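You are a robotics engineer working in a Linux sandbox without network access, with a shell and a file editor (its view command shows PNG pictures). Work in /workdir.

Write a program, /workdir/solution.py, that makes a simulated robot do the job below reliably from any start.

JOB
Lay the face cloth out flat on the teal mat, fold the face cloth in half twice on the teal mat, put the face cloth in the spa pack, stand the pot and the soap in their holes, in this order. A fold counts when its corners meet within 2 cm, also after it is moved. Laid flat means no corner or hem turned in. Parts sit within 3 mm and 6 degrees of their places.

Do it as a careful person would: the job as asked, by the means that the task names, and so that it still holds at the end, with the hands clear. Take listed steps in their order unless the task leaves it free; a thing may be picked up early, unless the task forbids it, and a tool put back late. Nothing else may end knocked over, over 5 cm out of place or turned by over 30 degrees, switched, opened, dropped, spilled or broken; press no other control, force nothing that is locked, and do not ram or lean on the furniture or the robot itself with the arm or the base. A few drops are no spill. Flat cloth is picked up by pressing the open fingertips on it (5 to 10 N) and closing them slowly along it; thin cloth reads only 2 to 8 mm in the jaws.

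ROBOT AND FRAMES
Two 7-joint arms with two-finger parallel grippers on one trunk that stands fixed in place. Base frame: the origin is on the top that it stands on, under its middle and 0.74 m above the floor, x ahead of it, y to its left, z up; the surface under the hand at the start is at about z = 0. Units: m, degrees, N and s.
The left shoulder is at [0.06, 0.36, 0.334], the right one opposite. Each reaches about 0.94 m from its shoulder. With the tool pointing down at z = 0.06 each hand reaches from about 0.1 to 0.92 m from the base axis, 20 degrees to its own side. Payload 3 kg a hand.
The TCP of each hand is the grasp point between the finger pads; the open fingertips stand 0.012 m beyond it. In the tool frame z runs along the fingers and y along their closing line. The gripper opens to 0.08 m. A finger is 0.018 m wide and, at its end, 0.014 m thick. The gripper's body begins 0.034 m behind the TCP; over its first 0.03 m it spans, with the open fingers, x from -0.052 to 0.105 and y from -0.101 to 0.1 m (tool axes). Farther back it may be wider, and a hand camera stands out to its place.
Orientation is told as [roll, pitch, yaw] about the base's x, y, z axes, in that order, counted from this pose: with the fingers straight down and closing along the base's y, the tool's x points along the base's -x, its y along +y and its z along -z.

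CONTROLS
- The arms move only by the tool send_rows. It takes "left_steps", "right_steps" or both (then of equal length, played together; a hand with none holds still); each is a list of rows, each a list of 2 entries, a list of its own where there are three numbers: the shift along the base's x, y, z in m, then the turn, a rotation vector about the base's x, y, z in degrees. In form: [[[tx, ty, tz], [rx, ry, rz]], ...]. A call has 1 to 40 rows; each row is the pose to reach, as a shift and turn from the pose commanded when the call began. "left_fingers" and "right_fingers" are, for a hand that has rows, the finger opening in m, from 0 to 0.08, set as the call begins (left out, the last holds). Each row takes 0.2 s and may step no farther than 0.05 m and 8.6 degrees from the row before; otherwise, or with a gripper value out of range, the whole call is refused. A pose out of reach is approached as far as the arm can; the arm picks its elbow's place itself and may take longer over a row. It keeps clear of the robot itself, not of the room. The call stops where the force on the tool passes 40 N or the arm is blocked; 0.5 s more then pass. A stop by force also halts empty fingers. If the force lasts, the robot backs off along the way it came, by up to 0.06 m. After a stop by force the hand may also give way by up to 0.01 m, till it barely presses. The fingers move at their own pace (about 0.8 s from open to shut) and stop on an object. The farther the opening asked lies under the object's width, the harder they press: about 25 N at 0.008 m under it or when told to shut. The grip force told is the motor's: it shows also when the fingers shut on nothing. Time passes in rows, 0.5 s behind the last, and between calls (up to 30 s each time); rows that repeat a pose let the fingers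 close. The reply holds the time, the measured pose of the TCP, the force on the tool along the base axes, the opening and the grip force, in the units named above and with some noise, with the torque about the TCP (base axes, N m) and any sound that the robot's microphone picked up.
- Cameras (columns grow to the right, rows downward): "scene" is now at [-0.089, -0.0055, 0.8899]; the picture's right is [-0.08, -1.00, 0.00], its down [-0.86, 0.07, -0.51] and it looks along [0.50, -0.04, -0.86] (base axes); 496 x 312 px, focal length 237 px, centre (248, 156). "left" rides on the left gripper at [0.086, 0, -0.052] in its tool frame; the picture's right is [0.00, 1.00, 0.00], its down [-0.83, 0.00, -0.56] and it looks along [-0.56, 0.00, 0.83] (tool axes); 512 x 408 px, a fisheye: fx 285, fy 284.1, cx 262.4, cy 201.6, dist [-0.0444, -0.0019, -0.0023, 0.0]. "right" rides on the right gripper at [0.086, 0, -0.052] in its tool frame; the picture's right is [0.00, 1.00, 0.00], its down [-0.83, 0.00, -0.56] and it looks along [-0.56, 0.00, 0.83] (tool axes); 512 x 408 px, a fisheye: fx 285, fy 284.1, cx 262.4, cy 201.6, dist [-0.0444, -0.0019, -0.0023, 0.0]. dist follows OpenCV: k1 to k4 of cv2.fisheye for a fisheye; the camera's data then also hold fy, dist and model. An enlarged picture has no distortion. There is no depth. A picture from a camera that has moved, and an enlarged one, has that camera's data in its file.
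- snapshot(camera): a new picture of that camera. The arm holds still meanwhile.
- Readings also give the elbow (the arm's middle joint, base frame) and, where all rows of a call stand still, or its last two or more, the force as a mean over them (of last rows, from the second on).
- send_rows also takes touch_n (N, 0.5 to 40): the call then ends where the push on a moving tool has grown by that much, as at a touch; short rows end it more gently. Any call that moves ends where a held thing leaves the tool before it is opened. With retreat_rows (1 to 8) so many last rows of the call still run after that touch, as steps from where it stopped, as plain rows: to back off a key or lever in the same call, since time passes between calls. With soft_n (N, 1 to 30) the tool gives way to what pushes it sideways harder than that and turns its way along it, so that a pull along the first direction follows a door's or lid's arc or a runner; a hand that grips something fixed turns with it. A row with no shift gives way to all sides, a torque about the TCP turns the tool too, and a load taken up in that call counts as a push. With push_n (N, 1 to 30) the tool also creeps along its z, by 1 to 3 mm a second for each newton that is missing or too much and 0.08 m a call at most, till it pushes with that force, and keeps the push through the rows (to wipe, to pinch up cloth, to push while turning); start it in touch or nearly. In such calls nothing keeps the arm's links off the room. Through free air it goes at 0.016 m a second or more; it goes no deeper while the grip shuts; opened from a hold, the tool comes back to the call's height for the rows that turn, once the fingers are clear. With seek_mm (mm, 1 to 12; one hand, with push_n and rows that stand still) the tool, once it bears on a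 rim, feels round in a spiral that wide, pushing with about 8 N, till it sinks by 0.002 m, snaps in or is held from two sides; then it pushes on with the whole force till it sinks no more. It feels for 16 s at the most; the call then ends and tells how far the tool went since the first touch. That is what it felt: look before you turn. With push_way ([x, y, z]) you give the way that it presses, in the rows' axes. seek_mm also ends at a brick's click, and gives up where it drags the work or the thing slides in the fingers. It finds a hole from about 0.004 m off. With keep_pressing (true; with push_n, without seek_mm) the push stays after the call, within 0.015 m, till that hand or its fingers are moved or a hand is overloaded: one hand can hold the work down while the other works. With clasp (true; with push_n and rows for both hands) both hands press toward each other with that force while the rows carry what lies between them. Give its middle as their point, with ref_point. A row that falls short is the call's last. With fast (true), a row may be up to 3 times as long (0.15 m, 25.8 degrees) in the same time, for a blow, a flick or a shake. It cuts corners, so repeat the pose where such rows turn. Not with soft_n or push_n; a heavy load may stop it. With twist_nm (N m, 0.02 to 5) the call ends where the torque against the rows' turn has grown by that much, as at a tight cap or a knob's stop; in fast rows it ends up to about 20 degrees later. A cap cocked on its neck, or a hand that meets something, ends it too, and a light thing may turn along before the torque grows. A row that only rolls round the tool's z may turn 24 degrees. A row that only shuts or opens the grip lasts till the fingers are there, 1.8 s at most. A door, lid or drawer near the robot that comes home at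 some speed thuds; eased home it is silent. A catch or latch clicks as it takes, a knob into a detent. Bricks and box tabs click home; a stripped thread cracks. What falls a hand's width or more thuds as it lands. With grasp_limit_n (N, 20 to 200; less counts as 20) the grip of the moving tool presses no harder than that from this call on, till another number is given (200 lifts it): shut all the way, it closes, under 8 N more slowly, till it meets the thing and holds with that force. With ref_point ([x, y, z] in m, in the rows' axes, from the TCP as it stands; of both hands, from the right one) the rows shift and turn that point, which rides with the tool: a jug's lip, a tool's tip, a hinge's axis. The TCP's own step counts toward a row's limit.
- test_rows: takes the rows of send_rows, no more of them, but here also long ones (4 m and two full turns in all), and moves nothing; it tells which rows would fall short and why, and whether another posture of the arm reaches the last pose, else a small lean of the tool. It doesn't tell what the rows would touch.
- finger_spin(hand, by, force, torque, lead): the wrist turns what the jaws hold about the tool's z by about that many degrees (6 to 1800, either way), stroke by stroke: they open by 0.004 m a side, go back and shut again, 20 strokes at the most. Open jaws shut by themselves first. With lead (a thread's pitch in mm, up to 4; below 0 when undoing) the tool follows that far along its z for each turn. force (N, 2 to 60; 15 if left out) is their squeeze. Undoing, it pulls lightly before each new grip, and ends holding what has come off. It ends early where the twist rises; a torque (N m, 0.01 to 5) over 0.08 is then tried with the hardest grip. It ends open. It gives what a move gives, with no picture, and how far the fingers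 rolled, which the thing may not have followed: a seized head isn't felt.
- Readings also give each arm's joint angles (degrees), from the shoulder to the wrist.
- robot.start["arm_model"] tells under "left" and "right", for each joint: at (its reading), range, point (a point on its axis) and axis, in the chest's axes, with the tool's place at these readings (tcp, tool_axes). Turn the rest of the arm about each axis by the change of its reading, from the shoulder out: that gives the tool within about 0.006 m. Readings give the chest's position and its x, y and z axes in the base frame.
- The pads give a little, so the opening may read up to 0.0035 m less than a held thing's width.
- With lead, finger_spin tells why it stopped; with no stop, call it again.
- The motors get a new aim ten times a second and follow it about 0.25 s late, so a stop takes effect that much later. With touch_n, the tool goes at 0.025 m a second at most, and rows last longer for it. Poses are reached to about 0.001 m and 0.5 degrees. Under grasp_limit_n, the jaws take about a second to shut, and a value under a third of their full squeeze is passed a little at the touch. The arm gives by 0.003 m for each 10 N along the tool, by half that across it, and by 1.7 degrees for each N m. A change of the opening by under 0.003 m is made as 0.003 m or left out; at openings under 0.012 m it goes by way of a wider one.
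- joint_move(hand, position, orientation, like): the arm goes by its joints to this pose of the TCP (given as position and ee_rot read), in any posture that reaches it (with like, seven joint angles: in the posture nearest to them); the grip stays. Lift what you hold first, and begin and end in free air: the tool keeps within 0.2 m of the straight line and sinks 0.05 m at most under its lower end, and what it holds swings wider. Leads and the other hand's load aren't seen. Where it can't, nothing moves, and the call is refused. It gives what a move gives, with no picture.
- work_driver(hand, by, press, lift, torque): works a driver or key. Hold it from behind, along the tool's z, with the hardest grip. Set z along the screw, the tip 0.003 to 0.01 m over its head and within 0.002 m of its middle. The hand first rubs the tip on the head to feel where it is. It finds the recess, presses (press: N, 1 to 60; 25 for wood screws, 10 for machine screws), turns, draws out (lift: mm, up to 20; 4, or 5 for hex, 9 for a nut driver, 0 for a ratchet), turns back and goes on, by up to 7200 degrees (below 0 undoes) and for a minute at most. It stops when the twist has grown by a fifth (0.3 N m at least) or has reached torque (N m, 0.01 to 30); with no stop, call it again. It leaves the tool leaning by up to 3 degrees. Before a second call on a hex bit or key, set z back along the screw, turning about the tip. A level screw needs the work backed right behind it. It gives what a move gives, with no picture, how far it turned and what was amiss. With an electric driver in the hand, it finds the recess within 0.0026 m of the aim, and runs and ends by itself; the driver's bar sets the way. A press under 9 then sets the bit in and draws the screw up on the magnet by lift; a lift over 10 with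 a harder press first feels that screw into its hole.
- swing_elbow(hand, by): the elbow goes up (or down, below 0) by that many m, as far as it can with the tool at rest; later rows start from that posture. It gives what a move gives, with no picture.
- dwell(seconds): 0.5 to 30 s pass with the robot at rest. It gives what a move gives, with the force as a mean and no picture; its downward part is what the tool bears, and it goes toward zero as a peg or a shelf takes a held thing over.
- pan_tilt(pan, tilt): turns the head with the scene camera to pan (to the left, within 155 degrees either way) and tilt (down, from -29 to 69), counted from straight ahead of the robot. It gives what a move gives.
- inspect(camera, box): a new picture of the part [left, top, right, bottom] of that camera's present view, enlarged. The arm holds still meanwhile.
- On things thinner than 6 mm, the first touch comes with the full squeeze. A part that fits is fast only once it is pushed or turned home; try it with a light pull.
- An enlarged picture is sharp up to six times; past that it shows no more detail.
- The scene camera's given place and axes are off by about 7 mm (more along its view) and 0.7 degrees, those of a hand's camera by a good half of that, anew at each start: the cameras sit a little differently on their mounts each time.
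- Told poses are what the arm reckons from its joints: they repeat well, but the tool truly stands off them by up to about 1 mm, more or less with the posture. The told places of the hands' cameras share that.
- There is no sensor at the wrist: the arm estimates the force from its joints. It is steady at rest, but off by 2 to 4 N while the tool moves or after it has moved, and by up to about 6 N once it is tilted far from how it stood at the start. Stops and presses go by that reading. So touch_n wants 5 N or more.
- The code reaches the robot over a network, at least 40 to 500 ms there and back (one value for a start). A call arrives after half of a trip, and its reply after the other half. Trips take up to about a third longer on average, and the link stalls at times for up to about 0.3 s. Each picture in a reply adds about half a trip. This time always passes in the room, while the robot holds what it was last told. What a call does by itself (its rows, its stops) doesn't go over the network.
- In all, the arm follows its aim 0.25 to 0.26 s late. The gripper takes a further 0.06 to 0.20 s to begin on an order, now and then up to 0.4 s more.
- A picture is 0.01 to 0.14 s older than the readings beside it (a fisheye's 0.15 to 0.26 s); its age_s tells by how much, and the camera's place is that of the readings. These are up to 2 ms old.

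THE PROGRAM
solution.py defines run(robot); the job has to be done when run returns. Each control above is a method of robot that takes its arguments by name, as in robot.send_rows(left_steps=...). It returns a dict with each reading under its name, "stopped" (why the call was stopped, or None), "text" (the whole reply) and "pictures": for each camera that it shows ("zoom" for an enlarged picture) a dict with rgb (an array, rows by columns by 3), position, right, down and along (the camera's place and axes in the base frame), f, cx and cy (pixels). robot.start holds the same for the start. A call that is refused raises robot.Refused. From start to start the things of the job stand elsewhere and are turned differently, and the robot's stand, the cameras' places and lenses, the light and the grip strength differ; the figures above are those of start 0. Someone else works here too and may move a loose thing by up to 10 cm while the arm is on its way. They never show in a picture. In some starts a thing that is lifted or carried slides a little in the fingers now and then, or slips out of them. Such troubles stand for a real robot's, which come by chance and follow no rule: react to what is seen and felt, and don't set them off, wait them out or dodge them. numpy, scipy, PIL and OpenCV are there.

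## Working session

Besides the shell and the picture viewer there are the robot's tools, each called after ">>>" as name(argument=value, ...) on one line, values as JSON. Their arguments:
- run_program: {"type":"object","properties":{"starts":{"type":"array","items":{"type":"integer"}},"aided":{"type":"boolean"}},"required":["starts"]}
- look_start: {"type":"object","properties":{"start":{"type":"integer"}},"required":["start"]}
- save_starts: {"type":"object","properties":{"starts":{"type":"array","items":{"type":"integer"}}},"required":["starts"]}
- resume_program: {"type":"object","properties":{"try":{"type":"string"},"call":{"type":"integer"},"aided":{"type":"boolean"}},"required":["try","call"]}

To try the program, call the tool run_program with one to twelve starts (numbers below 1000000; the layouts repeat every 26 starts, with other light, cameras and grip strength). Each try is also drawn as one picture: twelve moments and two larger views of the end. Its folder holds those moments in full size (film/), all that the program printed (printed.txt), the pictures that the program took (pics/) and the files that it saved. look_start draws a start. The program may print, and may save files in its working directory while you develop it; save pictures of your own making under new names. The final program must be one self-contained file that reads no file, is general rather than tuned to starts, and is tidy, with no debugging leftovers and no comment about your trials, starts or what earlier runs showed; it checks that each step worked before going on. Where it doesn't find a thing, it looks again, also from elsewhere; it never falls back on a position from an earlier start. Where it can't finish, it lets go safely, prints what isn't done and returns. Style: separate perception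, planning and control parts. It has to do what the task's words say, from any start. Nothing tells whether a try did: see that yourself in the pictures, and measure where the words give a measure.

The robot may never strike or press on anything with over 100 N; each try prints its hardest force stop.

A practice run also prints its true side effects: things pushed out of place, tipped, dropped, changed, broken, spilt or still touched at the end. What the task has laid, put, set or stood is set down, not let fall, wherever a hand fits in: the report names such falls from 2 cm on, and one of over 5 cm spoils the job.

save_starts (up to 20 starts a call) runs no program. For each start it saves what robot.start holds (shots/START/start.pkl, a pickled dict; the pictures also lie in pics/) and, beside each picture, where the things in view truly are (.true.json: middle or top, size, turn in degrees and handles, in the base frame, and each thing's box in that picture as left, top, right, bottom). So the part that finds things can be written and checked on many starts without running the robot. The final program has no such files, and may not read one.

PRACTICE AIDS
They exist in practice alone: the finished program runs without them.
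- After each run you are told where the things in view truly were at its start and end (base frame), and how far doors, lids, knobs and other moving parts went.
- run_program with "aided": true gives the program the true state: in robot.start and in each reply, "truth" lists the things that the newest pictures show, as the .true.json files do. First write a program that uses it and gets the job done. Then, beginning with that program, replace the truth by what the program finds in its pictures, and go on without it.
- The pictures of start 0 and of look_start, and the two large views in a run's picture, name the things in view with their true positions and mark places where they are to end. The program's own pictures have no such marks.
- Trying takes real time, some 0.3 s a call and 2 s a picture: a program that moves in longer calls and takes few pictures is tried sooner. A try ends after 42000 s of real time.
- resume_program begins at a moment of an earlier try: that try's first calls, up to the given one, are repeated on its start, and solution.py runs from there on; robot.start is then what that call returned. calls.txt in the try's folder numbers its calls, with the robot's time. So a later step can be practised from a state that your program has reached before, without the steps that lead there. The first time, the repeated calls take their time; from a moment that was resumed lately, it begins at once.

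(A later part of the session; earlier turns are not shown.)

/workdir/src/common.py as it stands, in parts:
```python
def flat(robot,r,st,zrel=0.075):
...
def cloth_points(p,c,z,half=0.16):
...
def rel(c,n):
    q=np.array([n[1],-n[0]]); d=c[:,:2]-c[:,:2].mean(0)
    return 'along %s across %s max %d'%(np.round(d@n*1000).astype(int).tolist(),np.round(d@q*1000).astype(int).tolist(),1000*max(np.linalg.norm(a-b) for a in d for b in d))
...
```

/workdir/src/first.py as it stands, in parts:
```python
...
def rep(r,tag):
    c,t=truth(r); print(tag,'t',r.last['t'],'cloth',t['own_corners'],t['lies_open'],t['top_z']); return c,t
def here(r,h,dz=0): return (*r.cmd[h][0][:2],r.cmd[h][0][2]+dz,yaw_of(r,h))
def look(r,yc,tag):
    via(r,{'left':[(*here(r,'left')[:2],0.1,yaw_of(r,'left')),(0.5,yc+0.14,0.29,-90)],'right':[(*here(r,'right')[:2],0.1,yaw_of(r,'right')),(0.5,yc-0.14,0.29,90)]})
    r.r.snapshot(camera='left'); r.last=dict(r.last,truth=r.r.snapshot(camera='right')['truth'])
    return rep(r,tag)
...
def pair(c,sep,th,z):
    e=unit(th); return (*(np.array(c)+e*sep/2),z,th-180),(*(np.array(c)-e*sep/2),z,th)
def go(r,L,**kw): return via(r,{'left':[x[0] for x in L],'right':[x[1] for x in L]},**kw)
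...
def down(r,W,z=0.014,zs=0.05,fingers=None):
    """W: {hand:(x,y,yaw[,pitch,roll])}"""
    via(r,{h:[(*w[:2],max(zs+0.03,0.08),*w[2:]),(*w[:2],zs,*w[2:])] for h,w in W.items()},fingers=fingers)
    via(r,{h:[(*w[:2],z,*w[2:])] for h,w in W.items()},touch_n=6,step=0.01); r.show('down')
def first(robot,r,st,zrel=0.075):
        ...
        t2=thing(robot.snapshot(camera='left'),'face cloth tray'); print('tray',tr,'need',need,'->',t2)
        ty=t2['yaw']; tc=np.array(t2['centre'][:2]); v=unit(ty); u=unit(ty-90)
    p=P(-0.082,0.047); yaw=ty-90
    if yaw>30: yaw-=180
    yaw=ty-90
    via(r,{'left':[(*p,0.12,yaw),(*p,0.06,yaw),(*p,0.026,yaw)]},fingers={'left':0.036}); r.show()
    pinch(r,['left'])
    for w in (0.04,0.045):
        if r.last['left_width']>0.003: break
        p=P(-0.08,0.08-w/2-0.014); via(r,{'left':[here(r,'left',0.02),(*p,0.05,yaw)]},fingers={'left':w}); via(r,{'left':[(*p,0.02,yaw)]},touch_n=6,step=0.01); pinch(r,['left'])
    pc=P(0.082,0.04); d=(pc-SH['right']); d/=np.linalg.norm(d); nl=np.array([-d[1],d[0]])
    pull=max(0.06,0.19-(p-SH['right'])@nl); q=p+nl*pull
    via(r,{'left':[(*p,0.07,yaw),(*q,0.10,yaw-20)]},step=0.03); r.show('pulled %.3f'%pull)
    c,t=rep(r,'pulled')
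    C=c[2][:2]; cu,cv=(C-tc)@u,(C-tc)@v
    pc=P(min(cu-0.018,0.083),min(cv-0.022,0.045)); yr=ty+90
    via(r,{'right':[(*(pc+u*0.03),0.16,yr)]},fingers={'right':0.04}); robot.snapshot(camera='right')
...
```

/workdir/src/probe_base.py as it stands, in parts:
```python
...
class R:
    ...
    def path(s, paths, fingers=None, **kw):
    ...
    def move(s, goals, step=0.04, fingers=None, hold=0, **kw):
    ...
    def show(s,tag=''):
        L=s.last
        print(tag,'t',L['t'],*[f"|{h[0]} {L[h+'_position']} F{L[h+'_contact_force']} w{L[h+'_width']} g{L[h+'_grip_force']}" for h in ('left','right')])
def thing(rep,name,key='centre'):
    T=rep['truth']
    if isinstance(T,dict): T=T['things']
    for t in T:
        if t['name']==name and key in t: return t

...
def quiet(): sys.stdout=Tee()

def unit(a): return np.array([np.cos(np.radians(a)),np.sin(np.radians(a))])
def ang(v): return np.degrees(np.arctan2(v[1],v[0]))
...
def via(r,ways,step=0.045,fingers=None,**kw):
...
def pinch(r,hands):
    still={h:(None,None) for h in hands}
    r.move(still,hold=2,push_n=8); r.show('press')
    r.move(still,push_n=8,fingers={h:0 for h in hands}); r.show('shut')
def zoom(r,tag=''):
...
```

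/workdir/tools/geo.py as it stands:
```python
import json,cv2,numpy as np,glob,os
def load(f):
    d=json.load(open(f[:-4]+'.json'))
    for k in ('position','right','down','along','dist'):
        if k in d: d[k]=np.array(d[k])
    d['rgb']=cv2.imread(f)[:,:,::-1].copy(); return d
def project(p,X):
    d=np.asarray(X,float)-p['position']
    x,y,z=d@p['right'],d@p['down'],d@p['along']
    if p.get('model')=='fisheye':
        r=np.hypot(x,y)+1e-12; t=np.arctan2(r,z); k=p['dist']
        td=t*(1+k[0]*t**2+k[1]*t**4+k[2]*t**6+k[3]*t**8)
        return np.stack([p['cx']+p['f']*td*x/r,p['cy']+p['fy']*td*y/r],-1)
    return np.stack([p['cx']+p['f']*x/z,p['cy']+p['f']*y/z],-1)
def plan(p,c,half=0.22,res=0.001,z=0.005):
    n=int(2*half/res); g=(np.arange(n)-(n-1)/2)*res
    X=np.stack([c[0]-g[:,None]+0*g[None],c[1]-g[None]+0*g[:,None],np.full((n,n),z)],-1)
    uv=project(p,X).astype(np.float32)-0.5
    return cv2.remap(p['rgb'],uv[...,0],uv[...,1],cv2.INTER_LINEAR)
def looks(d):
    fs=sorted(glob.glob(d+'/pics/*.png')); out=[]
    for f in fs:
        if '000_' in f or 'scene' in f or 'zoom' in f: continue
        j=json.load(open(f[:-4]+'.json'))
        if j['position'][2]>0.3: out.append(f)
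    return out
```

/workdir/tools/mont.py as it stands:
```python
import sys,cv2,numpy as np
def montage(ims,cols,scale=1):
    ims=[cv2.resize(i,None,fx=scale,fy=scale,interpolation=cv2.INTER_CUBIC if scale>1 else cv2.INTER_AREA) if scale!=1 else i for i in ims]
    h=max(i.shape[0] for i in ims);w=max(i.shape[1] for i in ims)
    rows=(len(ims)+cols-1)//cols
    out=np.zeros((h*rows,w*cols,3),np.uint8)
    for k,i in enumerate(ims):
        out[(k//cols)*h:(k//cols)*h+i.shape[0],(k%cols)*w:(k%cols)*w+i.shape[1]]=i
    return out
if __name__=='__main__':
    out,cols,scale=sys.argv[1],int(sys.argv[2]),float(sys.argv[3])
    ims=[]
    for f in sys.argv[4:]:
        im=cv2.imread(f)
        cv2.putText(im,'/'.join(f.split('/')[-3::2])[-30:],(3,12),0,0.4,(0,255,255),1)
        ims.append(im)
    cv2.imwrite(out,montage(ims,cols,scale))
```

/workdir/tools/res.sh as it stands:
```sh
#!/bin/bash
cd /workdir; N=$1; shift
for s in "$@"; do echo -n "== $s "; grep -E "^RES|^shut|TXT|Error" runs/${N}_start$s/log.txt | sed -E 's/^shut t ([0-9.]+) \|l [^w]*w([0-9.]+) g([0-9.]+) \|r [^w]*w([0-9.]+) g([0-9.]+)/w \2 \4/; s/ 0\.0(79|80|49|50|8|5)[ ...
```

```bash
cd /workdir && cat src/p7.py src/p8.py | cut -c1-260; tools/res.sh 015 2 28 54 80 5 31 57 83 11 37 12 38 | sed 's/along //; s/across //; s/, / /g' | grep -v -E "first|^  lay"; tools/res.sh 016 2 28 80 106 5 31 57 109 11 37 12 38 | sed 's/along //; s/across //; s/, / /g' | grep -v -E "first|^  lay"
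```

```text
STARTS=[2,28,54,80,5,31,57,83,12,38,11,37]
def run(robot):
    quiet()
    import time,os; T0=time.time(); st=int(os.getcwd().split('start')[-1]); k=STARTS.index(st)
    r=R(robot)
    yc,c,t=flat(robot,r,st,[0.065,0.08,0.095][k%3])
    # fold 1 by the middle, laid toward -x (spine near, hems far)
    w=[0.035,0.045][k%2]; zr=[0.028,0.045][k//2%2]
    a=(c[0,:2]+c[3,:2])/2; b=(c[1,:2]+c[2,:2])/2; e=(a-b)/np.linalg.norm(a-b); th=ang(e)
    pl=a-e*0.018; pr=b+e*0.018; sep=np.linalg.norm(pl-pr); m=(pl+pr)/2
    down(r,{'left':(*pl,th-180),'right':(*pr,th)},z=0.016,fingers={'left':w,'right':w}); pinch(r,['left','right'])
    xe=0.44
    go(r,[pair(m,sep,th,0.10),pair(m,sep,th,0.17),pair((xe+0.19,yc),sep,90,0.175)],step=0.03); rep(r,'hang'); robot.snapshot(camera='right')
    go(r,[pair((xe+0.16,yc),sep,90,0.15),pair((xe+0.03,yc),sep,90,zr+0.015),pair((xe,yc),sep,90,zr)],step=0.025); rep(r,'held'); robot.snapshot(camera='right')
    go(r,[pair((xe,yc),sep,90,zr)],fingers={'left':0.05,'right':0.05})
    c,t=look(r,yc,'fold1'); print('RES fold1',w,zr,t['lies_open'],t['top_z'],np.round(c[0]-c[3],3),np.round(c[1]-c[2],3))
    # fold 2 by the middle, laid toward +y
    w=[0.045,0.06,0.06][k%3]; zr=[0.035,0.05][k%2]; roll=[0,0,25][k//4]
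    cen=np.array(t['centre'][:2]); L_=(c[0,:2]+c[3,:2])/2; R_=(c[1,:2]+c[2,:2])/2
    n=(L_-R_)/np.linalg.norm(L_-R_); q=np.array([n[1],-n[0]]); mid=(L_+R_)/2
    p=mid+q*((cen-mid)@q+[0.0,0.0,0.025][k%3]); yaw=ang(n)-90
    via(r,{'right':[(0.5,-0.4,0.29,20)]})
    down(r,{'left':(*p,yaw)},z=0.016,fingers={'left':w}); pinch(r,['left'])
    ye=yc+0.06; x=p[0]
    via(r,{'left':[(*p,0.10,yaw),(*p,0.17,yaw),(x,ye-0.19,0.18,0)]},step=0.03); zoom(r,'hang'); robot.snapshot(camera='left')
    E=(x,ye,zr+roll*0.0008,0,0,-roll)
    via(r,{'left':[(x,ye-0.16,0.15,0),(x,ye-0.03,zr+0.015+roll*0.0008,0,0,-roll),E]},step=0.025); r.show('laid'); zoom(r,'held'); robot.snapshot(camera='left')
    via(r,{'left':[E]},fingers={'left':0.06})
    via(r,{'left':[here(r,'left',0.08)]})
    c,t=look(r,yc,'fold2'); print('RES fold2',w,zr,roll,t['lies_open'],t['top_z'],spread(c))
    # transfer by the spine
    over,w=[(-0.005,0.05),(0.01,0.05),(-0.005,0.07),(0.01,0.065)][k%4]
    cen=np.array(t['centre'][:2]); p=cen+[0,0.071-over-w/2]
    via(r,{'right':[(0.5,-0.4,0.29,20)]})
    down(r,{'left':(*p,0)},z=0.014,zs=0.06,fingers={'left':w}); robot.snapshot(camera='left'); pinch(r,['left']); robot.snapshot(camera='left')
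    via(r,{'left':[(*p,0.06,0),(*(p-[0,0.08]),0.15,0),(*(p-[0,0.10]),0.22,0)]},step=0.03); r.show('up'); zoom(r,'hang'); robot.snapshot(camera='left')
    B=thing(robot.start,'spa pack','top'); b=np.array(B['top'][:2]); yaw=B['yaw']%180-90; n=unit(yaw+90)
    e=b+n*0.045
    via(r,{'left':[(*(b-n*0.085),0.22,yaw),(*(b-n*0.085),0.165,yaw)]})
    E=(*e,0.05,yaw)
    via(r,{'left':[(*(b-n*0.065),0.14,yaw),(*(e-n*0.02),0.06,yaw),E]},step=0.025); robot.snapshot(camera='left')
    via(r,{'left':[E]},fingers={'left':0.05})
    via(r,{'left':[(*e,0.12,yaw),(*(b-[0.05,0]),0.25,yaw)]})
    r.last=dict(r.last,truth=robot.snapshot(camera='left')['truth'])
    c,t=rep(r,'pack'); print('RES pack',over,w,t['lies_open'],t['top_z'],spread(c),'off',np.round(t['centre'][:2]-b,3))
    print('real',time.time()-T0)
STARTS=[2,28,80,106,5,31,57,109,12,38,11,37]
F2=[(0,0.04,0),(0,0.04,1),(0,0.04,-1),(0.03,0.04,0),(0.03,0.05,1),(0.03,0.05,-1),(0.055,0.04,0),(0.055,0.05,0),(-0.03,0.04,0),(0,0.032,0),(0.015,0.045,0),(0.045,0.045,1)]
TR=[('spine',-0.004,0.05,12,0),('spine',-0.004,0.065,12,0),('spine',-0.004,0.05,12,1),('spine',-0.004,0.065,12,1),('spine',-0.004,0.04,15,0),('spine',0.02,0.08,0,0),
    ('crease',-0.004,0.05,12,0),('crease',-0.004,0.065,12,1),('corner',-0.004,0.06,12,0),('bow',0.0,0.075,0,0),('open',0.015,0.07,0,0),('spine',-0.004,0.08,10,0)]
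def run(robot):
    quiet()
    import time,os; T0=time.time(); st=int(os.getcwd().split('start')[-1]); k=STARTS.index(st)
    r=R(robot)
    yc,c,t=flat(robot,r,st,0.065)
    c,t=fold1(robot,r,yc,c,xe=0.45)
    off,w,sh=F2[k]
    cen=np.array(t['centre'][:2]); L_=(c[0,:2]+c[3,:2])/2; R_=(c[1,:2]+c[2,:2])/2
    n=(L_-R_)/np.linalg.norm(L_-R_); q=np.array([n[1],-n[0]]); mid=(L_+R_)/2
    p=mid+q*((cen-mid)@q+off); yaw=ang(n)-90
    via(r,{'right':[(0.5,-0.45,0.29,20)]})
    down(r,{'left':(*p,yaw)},z=0.016,fingers={'left':w})
    if sh: stepped(r,'left',w,n*sh)
    else: pinch(r,['left'])
    x=0.51+off; Y=np.array([0,1.0])
    via(r,{'left':[(*p,0.10,yaw),(*p,0.18,yaw)]},step=0.03); c,t=fresh(r,'left'); print('RES hang',F2[k],np.round(c[:,2]*1000),rel(c,Y))
    for d,roll in[(-1,0),(-1,40),(1,40),(1,0)]:
        ye=yc+0.02+d*0.07; zr=0.03+roll*0.0008
        via(r,{'left':[(*r.cmd['left'][0][:2],0.10,0,0,0),(x,ye-d*0.19,0.18,0)]},step=0.035)
        E=(x,ye,zr,0,0,-d*roll)
        via(r,{'left':[(x,ye-d*0.16,0.15,0),(x,ye-d*0.03,zr+0.012,0,0,-d*roll),E]},step=0.025)
        c,t=fresh(r,'left'); print('RES  lay',d,roll,rel(c,Y))
    via(r,{'left':[E]},fingers={'left':0.06})
    kind,over,w,roll,stp=TR[k]
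    for rep_ in range(4):
        cen=np.array(t['centre'][:2])
        via(r,{'left':[here(r,'left',0.06),(cen[0]+0.075,cen[1],0.25,0,25)]})
        o=robot.snapshot(camera='left'); t=thing(o,'face cloth'); c=np.array(t['own_corners']); cen=np.array(t['centre'][:2])
        print('RES packet',TR[k] if rep_==0 else '',t['lies_open'],t['top_z'],rel(c,Y))
        if rep_==3: break
        P=cloth_points(o['pictures']['left'],cen,0.02)
        n={'spine':Y,'crease':np.array([-1.0,0]),'corner':unit(135),'bow':unit(135),'open':-Y}[kind]; q=np.array([n[1],-n[0]])
        band=P[np.abs((P-cen)@q)<(0.02 if kind not in('corner','bow') else 0.04)]; tip=band[np.argmax(band@n)]
        if kind not in('corner','bow'): tip=cen+n*((tip-cen)@n)
        print('tip',tip,(tip-cen)@n)
        p=tip-n*(over+w/2); yaw=ang(n)-90; s=1
        if kind=='bow': p=tip-n*0.03; yaw=-45
        yaw=(yaw+180)%360-180
        if yaw>50 or yaw<-150: yaw=(yaw+360)%360-180; s=-1
        down(r,{'left':(*p,yaw,0,-s*roll)},z=0.012,zs=0.06,fingers={'left':w})
        if rep_==0: robot.snapshot(camera='left')
        if stp: stepped(r,'left',w,-n)
        else: pinch(r,['left'])
        robot.snapshot(camera='left'); p=r.cmd['left'][0][:2].copy(); Lh=0.17 if kind not in('corner','bow') else 0.22
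        via(r,{'left':[(*p,0.06,yaw,0,-s*roll),(*(p-n*0.08),0.15,yaw),(*(p-n*0.10),Lh+0.03,yaw)]},step=0.03); c,t=fresh(r,'left'); print('hang',np.round(c[:,2]*1000))
        e=np.array([0.51,yc+0.02])+n*(Lh/2-0.04); E=(*e,0.05,yaw,0,-s*roll)
        via(r,{'left':[(*(e-n*(Lh-0.02)),Lh,yaw),(*(e-n*(Lh-0.045)),Lh-0.025,yaw),(*(e-n*0.02),0.06,*E[3:]),E]},step=0.025); c,t=fresh(r,'left')
        via(r,{'left':[E]},fingers={'left':0.05})
    print('real',time.time()-T0)
== 2 w 0.0042;w 0.0042 0.008;
  fold1 0.035 0.028 0.54 0.02 [-0.01   0.006  0.001] [-0.013  0.006  0.   ];w 0.0088;
  fold2 0.045 0.035 0 0.29 0.039 ('rel' [[-5 -6] [-6 -8] [10 -10] [1 23]] 'max' np.float64(0.034));w 0.0115;
  pack -0.005 0.05 0.29 0.048 ('rel' [[-12 -19] [-3 2] [21 10] [-5 6]] 'max' np.float64(0.044)) off [-0.001  0.004];
== 28 w 0.004;w 0.004 0.004;
  fold1 0.045 0.028 0.54 0.019 [-0.009  0.004  0.   ] [-0.012  0.001 -0.003];w 0.0094;
  fold2 0.06 0.05 0 0.28 0.042 ('rel' [[-6 -13] [-6 -16] [14 -11] [-3 40]] 'max' np.float64(0.056));w 0.0137;
  pack 0.01 0.05 0.28 0.042 ('rel' [[1 -10] [-8 -16] [12 -7] [-5 34]] 'max' np.float64(0.05)) off [0.    0.014];
== 54 w 0.0042;w 0.004 0.0051;
  fold1 0.035 0.045 0.55 0.018 [-0.015  0.006  0.002] [-0.011  0.006 -0.002];w 0.0109;
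  fold2 0.06 0.035 0 0.3 0.038 ('rel' [[-1 -7] [-15 -10] [9 -13] [7 30]] 'max' np.float64(0.046));w 0.0191;
  pack -0.005 0.07 0.3 0.05 ('rel' [[2 1] [-7 -12] [16 -5] [-10 16]] 'max' np.float64(0.033)) off [-0.003  0.031];
== 80 w 0.0043;w 0.004 0.0083;
  fold1 0.045 0.045 0.56 0.021 [-0.007  0.005  0.003] [-0.019  0.005  0.   ];w 0.0083;
  fold2 0.045 0.05 0 0.3 0.039 ('rel' [[-3 -4] [-11 -12] [13 -13] [1 30]] 'max' np.float64(0.046));w 0.013;
  pack 0.01 0.065 0.26 0.053 ('rel' [[3 19] [-6 3] [16 6] [-12 -26]] 'max' np.float64(0.047)) off [-0.004  0.024];
== 5 w 0.0043;w 0.0041 0.0062;
  fold1 0.035 0.028 0.54 0.018 [-0.006  0.005  0.   ] [-0.015  0.002 -0.003];w 0.0108;
  fold2 0.06 0.035 0 0.3 0.04 ('rel' [[-3 -4] [-7 -14] [15 -11] [-5 28]] 'max' np.float64(0.044));w 0.0095;
  pack -0.005 0.05 0.29 0.048 ('rel' [[-4 3] [-10 -12] [10 -13] [4 21]] 'max' np.float64(0.036)) off [-0.003  0.01 ];
== 31 w 0.0047;w 0.0044 0.0062;
  fold1 0.045 0.028 0.54 0.018 [-0.008  0.007 -0.002] [-0.013  0.006 -0.005];w 0.0114;
  fold2 0.06 0.05 0 0.31 0.038 ('rel' [[1 -8] [-13 -18] [10 -12] [1 37]] 'max' np.float64(0.057));w 0.0109;
  pack 0.01 0.05 0.27 0.058 ('rel' [[-18 -10] [-1 4] [26 11] [-7 -6]] 'max' np.float64(0.049)) off [-0.003 -0.001];
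== 57 w 0.0046;w 0.0044 0.009;
  fold1 0.035 0.045 0.56 0.021 [-0.008  0.004  0.001] [-0.02   0.007 -0.002];w 0.008;
  fold2 0.045 0.035 0 0.29 0.034 ('rel' [[-1 -6] [-10 -8] [5 -14] [7 28]] 'max' np.float64(0.042));w 0.0136;
  pack -0.005 0.07 0.29 0.035 ('rel' [[3 -5] [-5 -4] [9 -11] [-7 19]] 'max' np.float64(0.034)) off [0.    0.021];
== 83 w 0.0;w 0.0 0.004;
== 11 w 0.0041;w 0.0037 0.0082;
  fold1 0.035 0.045 0.55 0.032 [-0.01   0.003  0.002] [-0.017  0.004  0.   ];w 0.0099;
  fold2 0.06 0.035 25 0.3 0.036 ('rel' [[-5 -8] [-8 -10] [11 -9] [2 26]] 'max' np.float64(0.038));w 0.0146;
  pack -0.005 0.07 0.28 0.045 ('rel' [[0 -6] [-7 -10] [7 -12] [2 30]] 'max' np.float64(0.042)) off [0.003 0.028];
== 37 w 0.0043;w 0.0043 0.0105;
  fold1 0.045 0.045 0.54 0.018 [-0.008  0.005 -0.001] [-0.01   0.006 -0.004];w 0.0113;
  fold2 0.06 0.05 25 0.29 0.04 ('rel' [[4 -5] [-6 -15] [13 -4] [-10 23]] 'max' np.float64(0.038));w 0.0164;
  pack 0.01 0.065 0.26 0.054 ('rel' [[5 -9] [-7 -16] [13 3] [-11 24]] 'max' np.float64(0.04)) off [-0.004  0.028];
== 12 w 0.004;w 0.0038 0.0041;
  fold1 0.035 0.028 0.54 0.018 [-0.007  0.007  0.003] [-0.01   0.006 -0.005];w 0.0086;
  fold2 0.06 0.035 25 0.29 0.039 ('rel' [[0 -3] [-6 -9] [8 -8] [-4 21]] 'max' np.float64(0.031));w 0.0088;
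  pack -0.005 0.05 0.28 0.039 ('rel' [[2 -6] [-2 -10] [19 6] [-20 10]] 'max' np.float64(0.039)) off [-0.003 -0.003];
== 38 w 0.0051;w 0.0049 0.0043;
  fold1 0.045 0.028 0.54 0.018 [-0.007  0.005  0.   ] [-0.012  0.002  0.   ];w 0.0078;
  fold2 0.045 0.05 25 0.29 0.037 ('rel' [[-4 -6] [-5 -13] [13 -8] [-3 26]] 'max' np.float64(0.039));w 0.0135;
  pack 0.01 0.05 0.29 0.038 ('rel' [[-2 -10] [-7 -9] [13 -3] [-5 21]] 'max' np.float64(0.031)) off [-0.004  0.015];
== 2 w 0.0046;w 0.0042 0.0056;
  fold1 0.54 0.018 [-9.  7.  4.] [-10.   3.  -3.];w 0.0073;
  hang (0 0.04 0) [11. 13. 31. 25.] [22 -9 -38 24] [-1 -4 7 -3] max 62;
   lay -1 0 [16 8 -40 15] [-2 -6 22 -13] max 65;
   lay -1 40 [20 14 -42 9] [-3 -11 29 -16] max 69;
   lay 1 40 [18 7 -13 -12] [-12 -19 11 18] max 42;
   lay 1 0 [12 1 -4 -8] [-23 -26 20 29] max 55;
  packet ('spine' -0.004 0.05 12 0) 0.28 0.046 [11 0 -4 -7] [-22 -25 15 32] max 57;w 0.0088;
  packet  0.27 0.046 [4 -19 -10 23] [-22 -30 27 26] max 70;w 0.0101;
  packet  0.32 0.051 [7 -20 8 6] [-37 -78 86 30] max 166;w 0.0084;
  packet  0.32 0.053 [33 -38 10 -7] [-48 -85 97 36] max 188;
== 28 w 0.004;w 0.004 0.004;
  fold1 0.54 0.018 [-6. 10.  2.] [-6. 10. -3.];w 0.004;
  hang (0 0.04 1) [ 8.  4.  8. 36.] [90 -106 -12 27] [-72 -23 42 52] max 202;
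   lay -1 0 [86 -88 4 -2] [-82 -16 43 54] max 186;
   lay -1 40 [85 -75 2 -12] [-74 -34 48 60] max 165;
   lay 1 40 [71 -83 -15 28] [-74 -58 61 69] max 168;
   lay 1 0 [90 -88 -14 14] [-76 -56 61 70] max 179;
  packet ('spine' -0.004 0.065 12 0) 0.33 0.041 [88 -86 -15 13] [-77 -57 62 71] max 175;w 0.0137;
  packet  0.36 0.034 [-41 -44 30 55] [-64 -59 65 58] max 155;w 0.0148;
  packet  0.35 0.034 [-21 -34 13 40] [-72 -55 72 55] max 147;w 0.014;
  packet  0.35 0.035 [-18 -38 10 46] [-73 -63 68 67] max 154;
== 80 w 0.0043;w 0.004 0.0079;
  fold1 0.54 0.018 [-9. 17.  3.] [11. 14.  0.];w 0.0086;
  hang (0 0.04 -1) [13. 21. 21. 36.] [13 -13 -20 19] [-6 0 6 -2] max 39;
   lay -1 0 [12 1 -12 0] [-7 -4 9 0] max 28;
   lay -1 40 [13 3 -14 -1] [-6 -4 10 -1] max 31;
   lay 1 40 [-12 -18 -25 53] [2 3 7 -12] max 80;
   lay 1 0 [-24 -24 -28 76] [4 6 12 -22] max 109;
  packet ('spine' -0.004 0.05 12 1) 0.3 0.037 [-25 -25 -29 78] [4 6 11 -21] max 111;   TXT stopped in row 1 (left hand): the held thing left the tool; the commanded pose is now the measured one;   TXT stopped in row 1 (left hand): the held thing left the tool; the commanded pose is now the measured one;w 0.0097;
  packet  0.29 0.038 [-25 -27 -20 73] [6 -3 16 -20] max 101;   TXT stopped in row 1 (left hand): the held thing left the tool; the commanded pose is now the measured one;w 0.0104;
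  packet  0.28 0.039 [-14 -16 -8 37] [0 -11 9 3] max 54;w 0.009;
  packet  0.28 0.049 [-8 -12 -14 33] [3 -9 7 -3] max 48;
== 106 w 0.004;w 0.0036 0.0044;
  fold1 0.54 0.018 [-5.  7.  2.] [-11.   3.   0.];w 0.004;
  hang (0.03 0.04 0) [ 8.  4. 38. 27.] [138 -125 -22 10] [1 -3 18 -18] max 263;
   lay -1 0 [110 -132 -1 24] [6 0 15 -20] max 242;
   lay -1 40 [96 -128 5 26] [12 -8 16 -19] max 224;
   lay 1 40 [116 -129 8 6] [15 -41 33 -8] max 251;
   lay 1 0 [122 -123 -2 4] [14 -42 34 -7] max 251;
  packet ('spine' -0.004 0.065 12 1) 0.31 0.055 [119 -116 -7 5] [17 -41 32 -8] max 242;   TXT stopped in row 1 (left hand): the held thing left the tool; the commanded pose is now the measured one;w 0.0088;
  packet  0.3 0.049 [115 -114 -5 4] [30 -34 21 -17] max 237;   TXT stopped in row 1 (left hand): the held thing left the tool; the commanded pose is now the measured one;w 0.01;
  packet  0.27 0.054 [103 -89 -11 -4] [34 -52 29 -11] max 210;w 0.0104;
  packet  0.28 0.049 [106 -89 -10 -7] [29 -45 28 -13] max 208;
== 5 w 0.0043;w 0.0041 0.0059;
  fold1 0.54 0.018 [-6.  9.  1.] [-3.  9. -5.];w 0.0092;
  hang (0.03 0.05 1) [21. 26. 38. 36.] [8 -8 -20 20] [-3 -6 15 -7] max 45;
   lay -1 0 [16 3 -22 4] [-3 -13 16 -1] max 41;
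   lay -1 40 [11 3 -19 5] [1 -9 22 -14] max 43;
   lay 1 40 [-8 -12 5 16] [4 -6 19 -16] max 36;
   lay 1 0 [-9 -13 -5 26] [6 -2 20 -24] max 53;
  packet ('spine' -0.004 0.04 15 0) 0.29 0.036 [-9 -13 -6 27] [5 -2 20 -22] max 53;w 0.0092;
  packet  0.29 0.047 [-6 -7 -4 16] [1 -4 26 -23] max 52;w 0.0124;
  packet  0.3 0.042 [-6 -9 -6 19] [-2 -10 25 -14] max 46;w 0.0111;
  packet  0.3 0.036 [-8 -12 -5 23] [-2 -19 19 0] max 39;
== 31 w 0.006;w 0.0044 0.007;
  fold1 0.54 0.018 [-6.  8. -3.] [-13.   6.   0.];   TXT stopped in row 1 (left hand): the held thing left the tool; the commanded pose is now the measured one;w 0.0122;
  hang (0.03 0.05 -1) [27. 31. 40. 44.] [11 -7 -29 24] [3 -10 6 2] max 53;
   lay -1 0 [11 4 -16 1] [-1 -14 16 1] max 36;
   lay -1 40 [13 6 -16 -3] [0 -14 13 0] max 34;
   lay 1 40 [-10 -18 4 25] [6 -8 16 -15] max 43;
   lay 1 0 [-18 -22 6 32] [8 -6 20 -21] max 57;
  packet ('spine' 0.02 0.08 0 0) 0.31 0.036 [-18 -22 7 34] [6 -8 21 -20] max 58;w 0.0174;
  packet  0.3 0.04 [-15 -19 12 22] [7 -5 22 -22] max 47;w 0.0203;
  packet  0.28 0.039 [-15 -16 17 13] [7 -3 22 -25] max 47;w 0.0239;
  packet  0.25 0.045 [-19 -12 27 4] [6 0 21 -26] max 52;
== 57 w 0.0046;w 0.0044 0.0082;
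  fold1 0.54 0.018 [-7.  6.  2.] [-11.   4.  -4.];w 0.0066;
  hang (0.055 0.04 0) [ 9.  3. 34. 34.] [114 -150 14 21] [0 -2 1 0] max 264;
   lay -1 0 [63 -129 32 35] [-12 61 -25 -25] max 205;
   lay -1 40 [35 -77 19 22] [-12 74 -32 -28] max 143;
   lay 1 40 [50 -14 -22 -14] [-70 90 -14 -6] max 172;
   lay 1 0 [58 -18 -36 -3] [-66 90 -11 -13] max 173;
  packet ('crease' -0.004 0.05 12 0) 0.29 0.047 [59 -11 -30 -19] [-68 90 -11 -11] max 172;w 0.0124;
  packet  0.39 0.049 [72 -74 1 2] [-74 80 -3 -3] max 212;w 0.0126;
  packet  0.33 0.047 [62 -94 21 10] [-60 32 4 24] max 181;w 0.0086;
  packet  0.29 0.048 [54 -84 27 3] [-54 30 -4 28] max 161;
== 109 w 0.0;w 0.0 0.0044;
== 11 w 0.0041;w 0.0037 0.0095;
  fold1 0.54 0.019 [-13.  11.   3.] [-12.   8.   0.];w 0.0082;
  hang (0.015 0.045 0) [19. 25. 38. 33.] [9 -10 -14 16] [-7 -4 20 -7] max 40;
   lay -1 0 [14 1 -22 9] [-2 -7 19 -9] max 41;
   lay -1 40 [14 3 -23 8] [0 -8 20 -12] max 44;
   lay 1 40 [-8 -10 3 14] [2 -3 14 -11] max 27;
   lay 1 0 [-11 -11 -2 23] [-3 -6 14 -6] max 34;
  packet ('open' 0.015 0.07 0 0) 0.29 0.039 [-12 -11 -2 23] [-3 -6 15 -5] max 35;w 0.016;
  packet  0.3 0.039 [-13 -13 0 25] [-6 -8 18 -6] max 38;w 0.0173;
  packet  0.3 0.036 [-14 -13 1 27] [-5 -6 17 -6] max 41;w 0.016;
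  packet  0.3 0.035 [-16 -16 3 27] [-6 -6 17 -5] max 43;
== 37 w 0.0012;   TXT stopped in row 3 (left hand): the held thing left the tool; the commanded pose is now the measured one;   TXT right hand out of reach approached as far as the arm can: row 3 (row 3: the arm would meet the other arm; short by 0.01 m and 0.0 de;w 0.0 0.0;   TXT right hand out of reach approached as far as the arm can: row 1 (row 1: the arm would meet the other arm; short by 0.011 m and 0.0 d;
== 12 w 0.004;w 0.0038 0.0041;
  fold1 0.53 0.024 [-8. 12.  1.] [-7.  8. -5.];w 0.004;
  hang (-0.03 0.04 0) [5. 3. 9. 3.] [55 -76 -21 41] [-46 24 27 -6] max 148;
   lay -1 0 [43 -50 -11 17] [-70 33 24 14] max 138;
   lay -1 40 [40 -45 -13 18] [-76 27 28 19] max 133;
   lay 1 40 [1 -40 10 29] [-74 -19 49 44] max 123;
   lay 1 0 [-14 -22 10 25] [-52 -44 45 51] max 110;
  packet ('corner' -0.004 0.06 12 0) 0.32 0.051 [-13 -20 8 25] [-50 -47 46 52] max 108;w 0.0083;
  packet  0.34 0.045 [-12 -17 15 13] [-77 -72 99 50] max 178;w 0.0119;
  packet  0.41 0.044 [-9 -16 30 -6] [-84 -68 115 38] max 202;w 0.0139;
  packet  0.41 0.039 [-5 -11 22 -7] [-85 -71 121 35] max 207;
== 38 w 0.0051;w 0.0049 0.0043;
  fold1 0.54 0.017 [-6.  6. -3.] [-10.   3.  -3.];w 0.0035;
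  hang (0 0.032 0) [ 9.  3.  9. 10.] [110 -123 -12 26] [-25 -40 67 -4] max 233;
   lay -1 0 [80 -67 -30 19] [-71 -27 115 -16] max 216;
   lay -1 40 [81 -66 -42 26] [-75 -31 117 -11] max 228;
   lay 1 40 [74 -75 4 -4] [-14 -71 91 -4] max 180;
   lay 1 0 [78 -70 -8 1] [-2 -78 83 -4] max 172;
  packet ('bow' 0.0 0.075 0 0) 0.27 0.055 [73 -65 -13 4] [-1 -85 89 -2] max 181;w 0.013;
  packet  0.25 0.06 [-35 -64 41 59] [7 -27 30 -9] max 124;w 0.0143;
  packet  0.28 0.048 [-52 -68 75 44] [8 -17 30 -20] max 150;w 0.0111;
  packet  0.28 0.067 [-47 -51 61 38] [23 -32 20 -12] max 123;
```

```bash
cd /workdir && cat > /tmp/v.py <<'E'
import sys; sys.path.insert(0,'tools')
from geo import *
from mont import montage
ims=[]
for s in (2,28,80,12):
    fs=sorted(glob.glob(f'runs/013_start{s}/pics/*.png'))
    for f in fs[-4:]:
        im=cv2.imread(f); h,w=im.shape[:2]
        if 'zoom' in f: im=im[0:230,110:400]
        else: im=im[40:270,110:400]
        ims.append(im)
cv2.imwrite('view/m.png',montage(ims,4,1.3))
E
python3 /tmp/v.py
```

```text
(no output)
```

View /workdir/view/m.png

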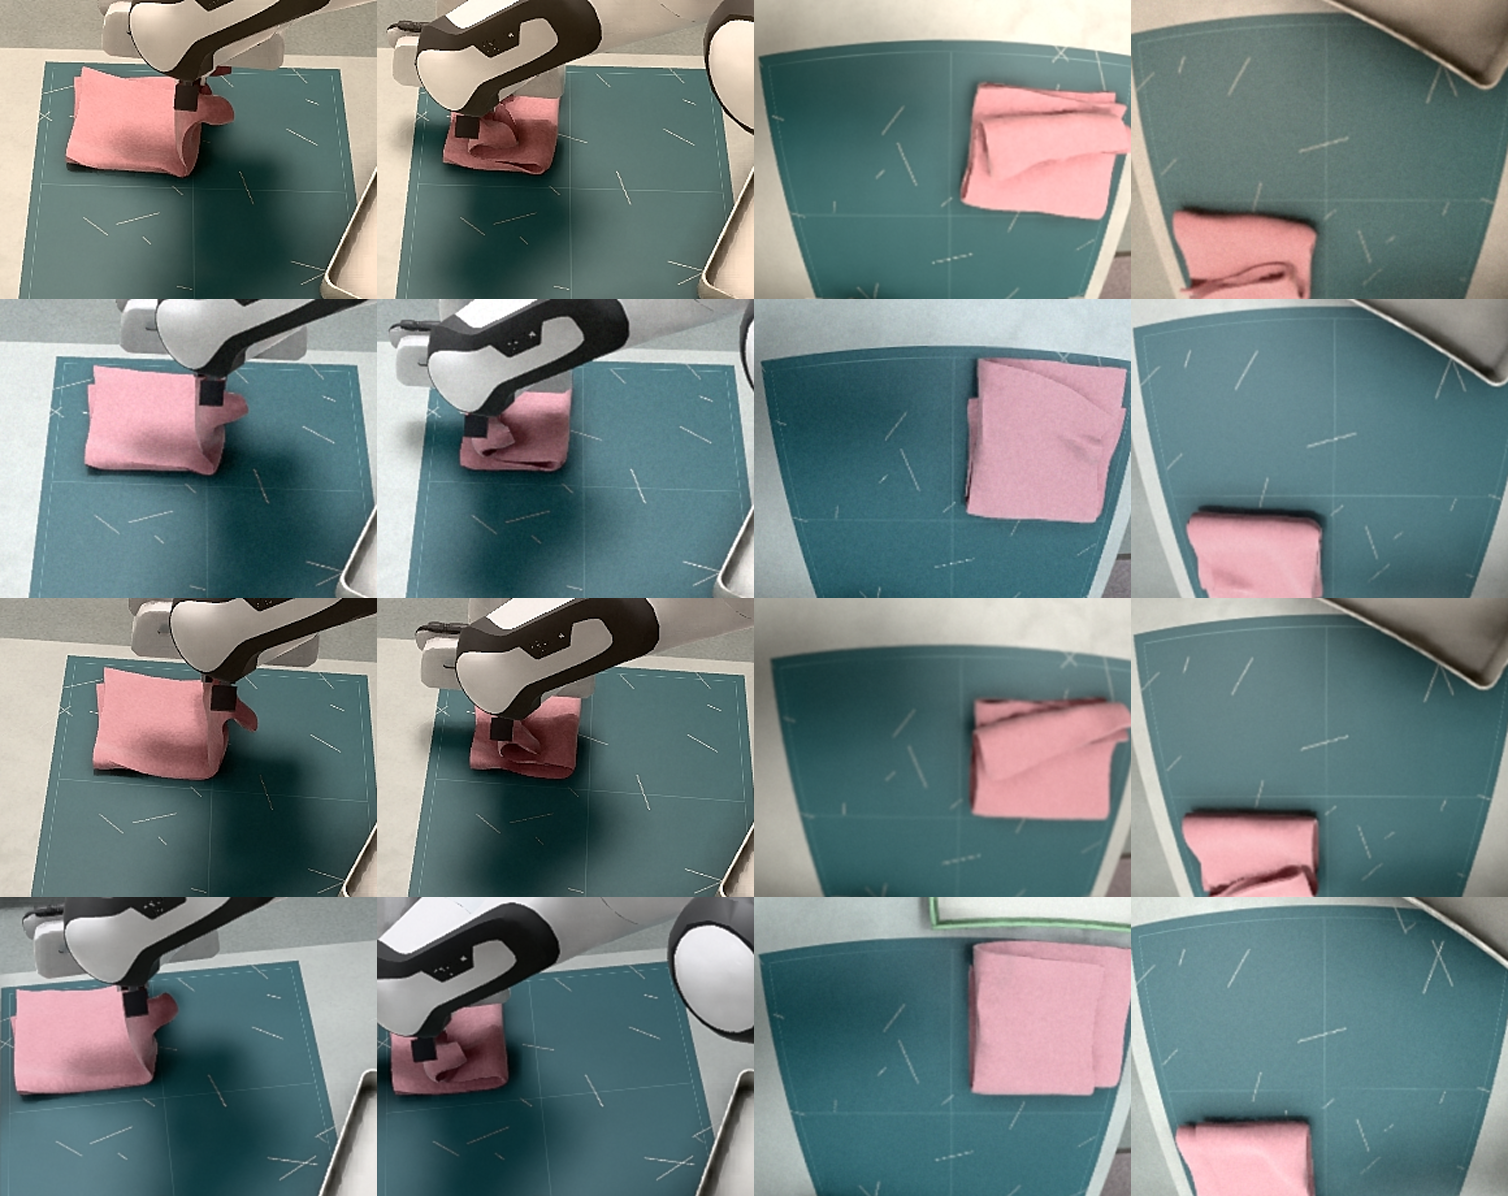

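```bash
cd /workdir && cat > src/p10.py <<'E'
STARTS=[2,28,80,106,5,31,57,83,12,38,11,63]
#     w, over, lat, push
F2=[(0.042,0.003,0.025,8),(0.05,0.003,0.025,12),(0.042,-0.002,0.025,12),(0.042,0.003,0.045,12),(0.05,0.003,0.045,8),(0.045,-0.002,0.045,8),
    (0.042,0.003,0.07,8),(0.05,-0.002,0.07,12),(0.045,0.010,0.03,8),(0.036,0.003,0.03,12),(0.045,0.010,0.055,12),(0.055,-0.002,0.035,8)]
def pinchp(r,hands,push):
    still={h:(None,None) for h in hands}
    r.move(still,hold=2,push_n=push); r.show('press')
    r.move(still,push_n=push,fingers={h:0 for h in hands}); r.show('shut')
def fold1b(robot,r,yc,c,L,xe=0.45,w=0.04):
    a=(c[0,:2]+c[3,:2])/2; b=(c[1,:2]+c[2,:2])/2; e=(a-b)/np.linalg.norm(a-b); th=ang(e)
    pl=a-e*0.018; pr=b+e*0.018; sep=np.linalg.norm(pl-pr); m=(pl+pr)/2
    down(r,{'left':(*pl,th-180),'right':(*pr,th)},z=0.016,fingers={'left':w,'right':w}); pinch(r,['left','right'])
    def P(dx,z,l):
        p=pair((xe+dx,yc),sep,90,z); return ((*p[0],0,l),(*p[1],0,-l))
    go(r,[pair(m,sep,th,0.10),pair(m,sep,th,0.17),P(0.17,0.18,L)],step=0.03); rep(r,'hang')
    go(r,[P(0.15,0.14,L),P(0.11,0.11,min(L,50)),P(0.03,0.05,min(L,20)),P(0,0.028,0)],step=0.025)
    go(r,[P(0,0.028,0)],fingers={'left':0.05,'right':0.05})
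    c,t=look(r,yc,'fold1'); print('RES fold1',L,t['lies_open'],t['top_z'],np.round((c[0]-c[3])*1000),np.round((c[1]-c[2])*1000))
    return c,t
def run(robot):
    quiet()
    import time,os; T0=time.time(); st=int(os.getcwd().split('start')[-1]); k=STARTS.index(st)
    r=R(robot); Y=np.array([0,1.0]); X=np.array([1.0,0])
    yc,c,t=flat(robot,r,st,0.065)
    c,t=fold1b(robot,r,yc,c,[45,65,85][k%3])
    w,over,lat,push=F2[k]; inn=over+w/2
    K=(c[0,:2]+c[3,:2])/2; R_=(c[1,:2]+c[2,:2])/2; n=(K-R_)/np.linalg.norm(K-R_); q=np.array([n[1],-n[0]])
    K=K+n*((c[3,:2]-K)@n)
    p=K-n*inn-q*lat; yaw=ang(n)-90
    via(r,{'right':[(0.5,-0.48,0.29,20)]})
    for tr in range(2):
        down(r,{'left':(*p,yaw)},z=0.016,fingers={'left':w}); pinchp(r,['left'],push)
        if r.last['left_width']>0.0062: break
        w+=0.012; inn=over+w/2; p=K-n*inn-q*lat
        via(r,{'left':[here(r,'left',0.0)]},fingers={'left':w}); via(r,{'left':[here(r,'left',0.05)]})
    robot.snapshot(camera='left')
    e=R_-q*lat+n*(inn+w/2+0.010)
    L=[(*(p+(e-p)*f),z,yaw) for f,z in[(0.03,0.04),(0.25,0.09),(0.5,0.11),(0.75,0.095),(0.95,0.06),(1,0.045)]]
    via(r,{'left':L},step=0.02); t=zoom(r,'held'); print('RES held',F2[k],rel(np.array(t['own_corners']),Y)); robot.snapshot(camera='left')
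    via(r,{'left':[L[-1]]},fingers={'left':0.07})
    def above(tag,cen):
        via(r,{'left':[here(r,'left',0.06),(cen[0]+0.075,cen[1],0.25,0,25)]})
        o=robot.snapshot(camera='left'); t=thing(o,'face cloth'); c=np.array(t['own_corners'])
        print('RES',tag,t['lies_open'],t['top_z'],rel(c,Y),np.round(c[:,2]*1000).astype(int)); return c,t,o
    cen=R_+n*0.075-q*0.075
    c,t,o=above('fold2',cen)
    for l in (0.03,0.11):
        if t['top_z']<0.043 and max(c[0,2],c[3,2])<0.032: break
        s=R_-q*l
        via(r,{'left':[(*(s+n*0.11),0.08,yaw),(*(s+n*0.11),0.042,yaw),(*(s+n*0.085),0.038,yaw),(*(s+n*0.055),0.042,yaw),(*(s+n*0.02),0.056,yaw),(*(s+n*0.0),0.056,yaw)]},fingers={'left':0.0},step=0.015)
        c,t,o=above('swept',cen)
    w,over,zr,push=[(0.07,0.012,0.05,12),(0.08,0.006,0.05,12),(0.075,0.015,0.05,16),(0.07,-0.004,0.05,12)][k%4]; inn=over+w/2
    cen=np.array(t['centre'][:2]); P=cloth_points(o['pictures']['left'],cen,0.015); tip=P[np.abs(P[:,0]-cen[0])<0.02][:,1].min()
    p=np.array([cen[0]+[0.0,0.025,0.045][k//4],tip+inn])
    down(r,{'left':(*p,0)},z=0.014,zs=0.06,fingers={'left':w}); pinchp(r,['left'],push); robot.snapshot(camera='left')
    via(r,{'left':[(*p,0.06,0),(*(p+[0,0.06]),0.14,0),(*(p+[0,0.07]),0.22,0)]},step=0.03); zoom(r,'hang')
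    B=thing(robot.start,'spa pack','top'); b=np.array(B['top'][:2]); yaw=B['yaw']%180-90; n=-unit(yaw+90)
    b2=b+(p[0]-cen[0])*unit(yaw); e=b2+n*(0.07-inn-0.008)
    via(r,{'left':[(*(b2-n*0.08),0.22,yaw),(*(b2-n*0.08),0.145,yaw)]})
    E=(*e,zr,yaw)
    via(r,{'left':[(*(b2-n*0.06),0.12,yaw),(*(e-n*0.015),zr+0.01,yaw),E]},step=0.025); robot.snapshot(camera='left')
    via(r,{'left':[E]},fingers={'left':w})
    c,t,o=above('pack %s'%((w,over,push),),b); print('RES off',np.round((t['centre'][:2]-b)*1000))
    print('real',time.time()-T0)
E
cat src/probe_base.py src/first.py src/common.py src/p10.py > solution.py && for s in 2 28 80; do python3 tools/dry.py $s | tail -2; done; cat tools/dry.py
```

```text
"""Dry run of solution.py against a fake robot that only follows its rows (catches python errors, refused rows)."""
import sys,os,pickle,json,runpy,copy,numpy as np
from scipy.spatial.transform import Rotation as Rot
st=sys.argv[1]
class Fake:
    class Refused(Exception): pass
    def __init__(s):
        s.start=pickle.load(open('/workdir/shots/%d/start.pkl'%(int(st)%26),'rb'))
        T=json.load(open('/workdir/shots/%d/pics/000_scene.true.json'%(int(st)%26)))['things']
        s.start['truth']=copy.deepcopy(T)
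        for t in T:
            if t['name']=='face cloth': t.update(own_corners=[[.35,.14,.003],[.35,-.16,.003],[.65,-.16,.003],[.65,.14,.003]],centre=[.5,-.01,.003],lies_open=float(os.environ.get('OPEN',0.96)),top_z=0.008)
        s.s=dict(s.start,truth=T,stopped=None,text=''); s.n=0
    def send_rows(s,**k):
        s.n+=1; s.s=dict(s.s); L=set()
        for h in('left','right'):
            if h+'_steps' not in k: continue
            R=k[h+'_steps']; json.dumps(k); assert 1<=len(R)<=40; L.add(len(R)); p,q=np.zeros(3),Rot.identity()
            for a,b in R:
                b=Rot.from_rotvec(b,degrees=True); assert np.linalg.norm(a-p)<=0.05 and np.degrees((b*q.inv()).magnitude())<=8.6; p,q=np.array(a),b
            s.s[h+'_position']=list(p+s.s[h+'_position']); s.s[h+'_ee_rot']=list((q*Rot.from_euler('xyz',s.s[h+'_ee_rot'],degrees=True)).as_euler('xyz',degrees=True))
            if h+'_fingers' in k: s.s[h+'_width']=max(k[h+'_fingers'],0.008)
        assert len(L)==1; s.s['t']+=0.2*L.pop()+0.7
        return s.s
    def __getattr__(s,n): return lambda **k: s.s
os.makedirs('/tmp/dry_start'+st,exist_ok=True); os.chdir('/tmp/dry_start'+st)
f=Fake(); runpy.run_path('/workdir/solution.py')['run'](f); print('dry ok',f.n,round(f.s['t']),file=sys.stderr)dry ok 70 134
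dry ok 70 134
dry ok 70 135
```

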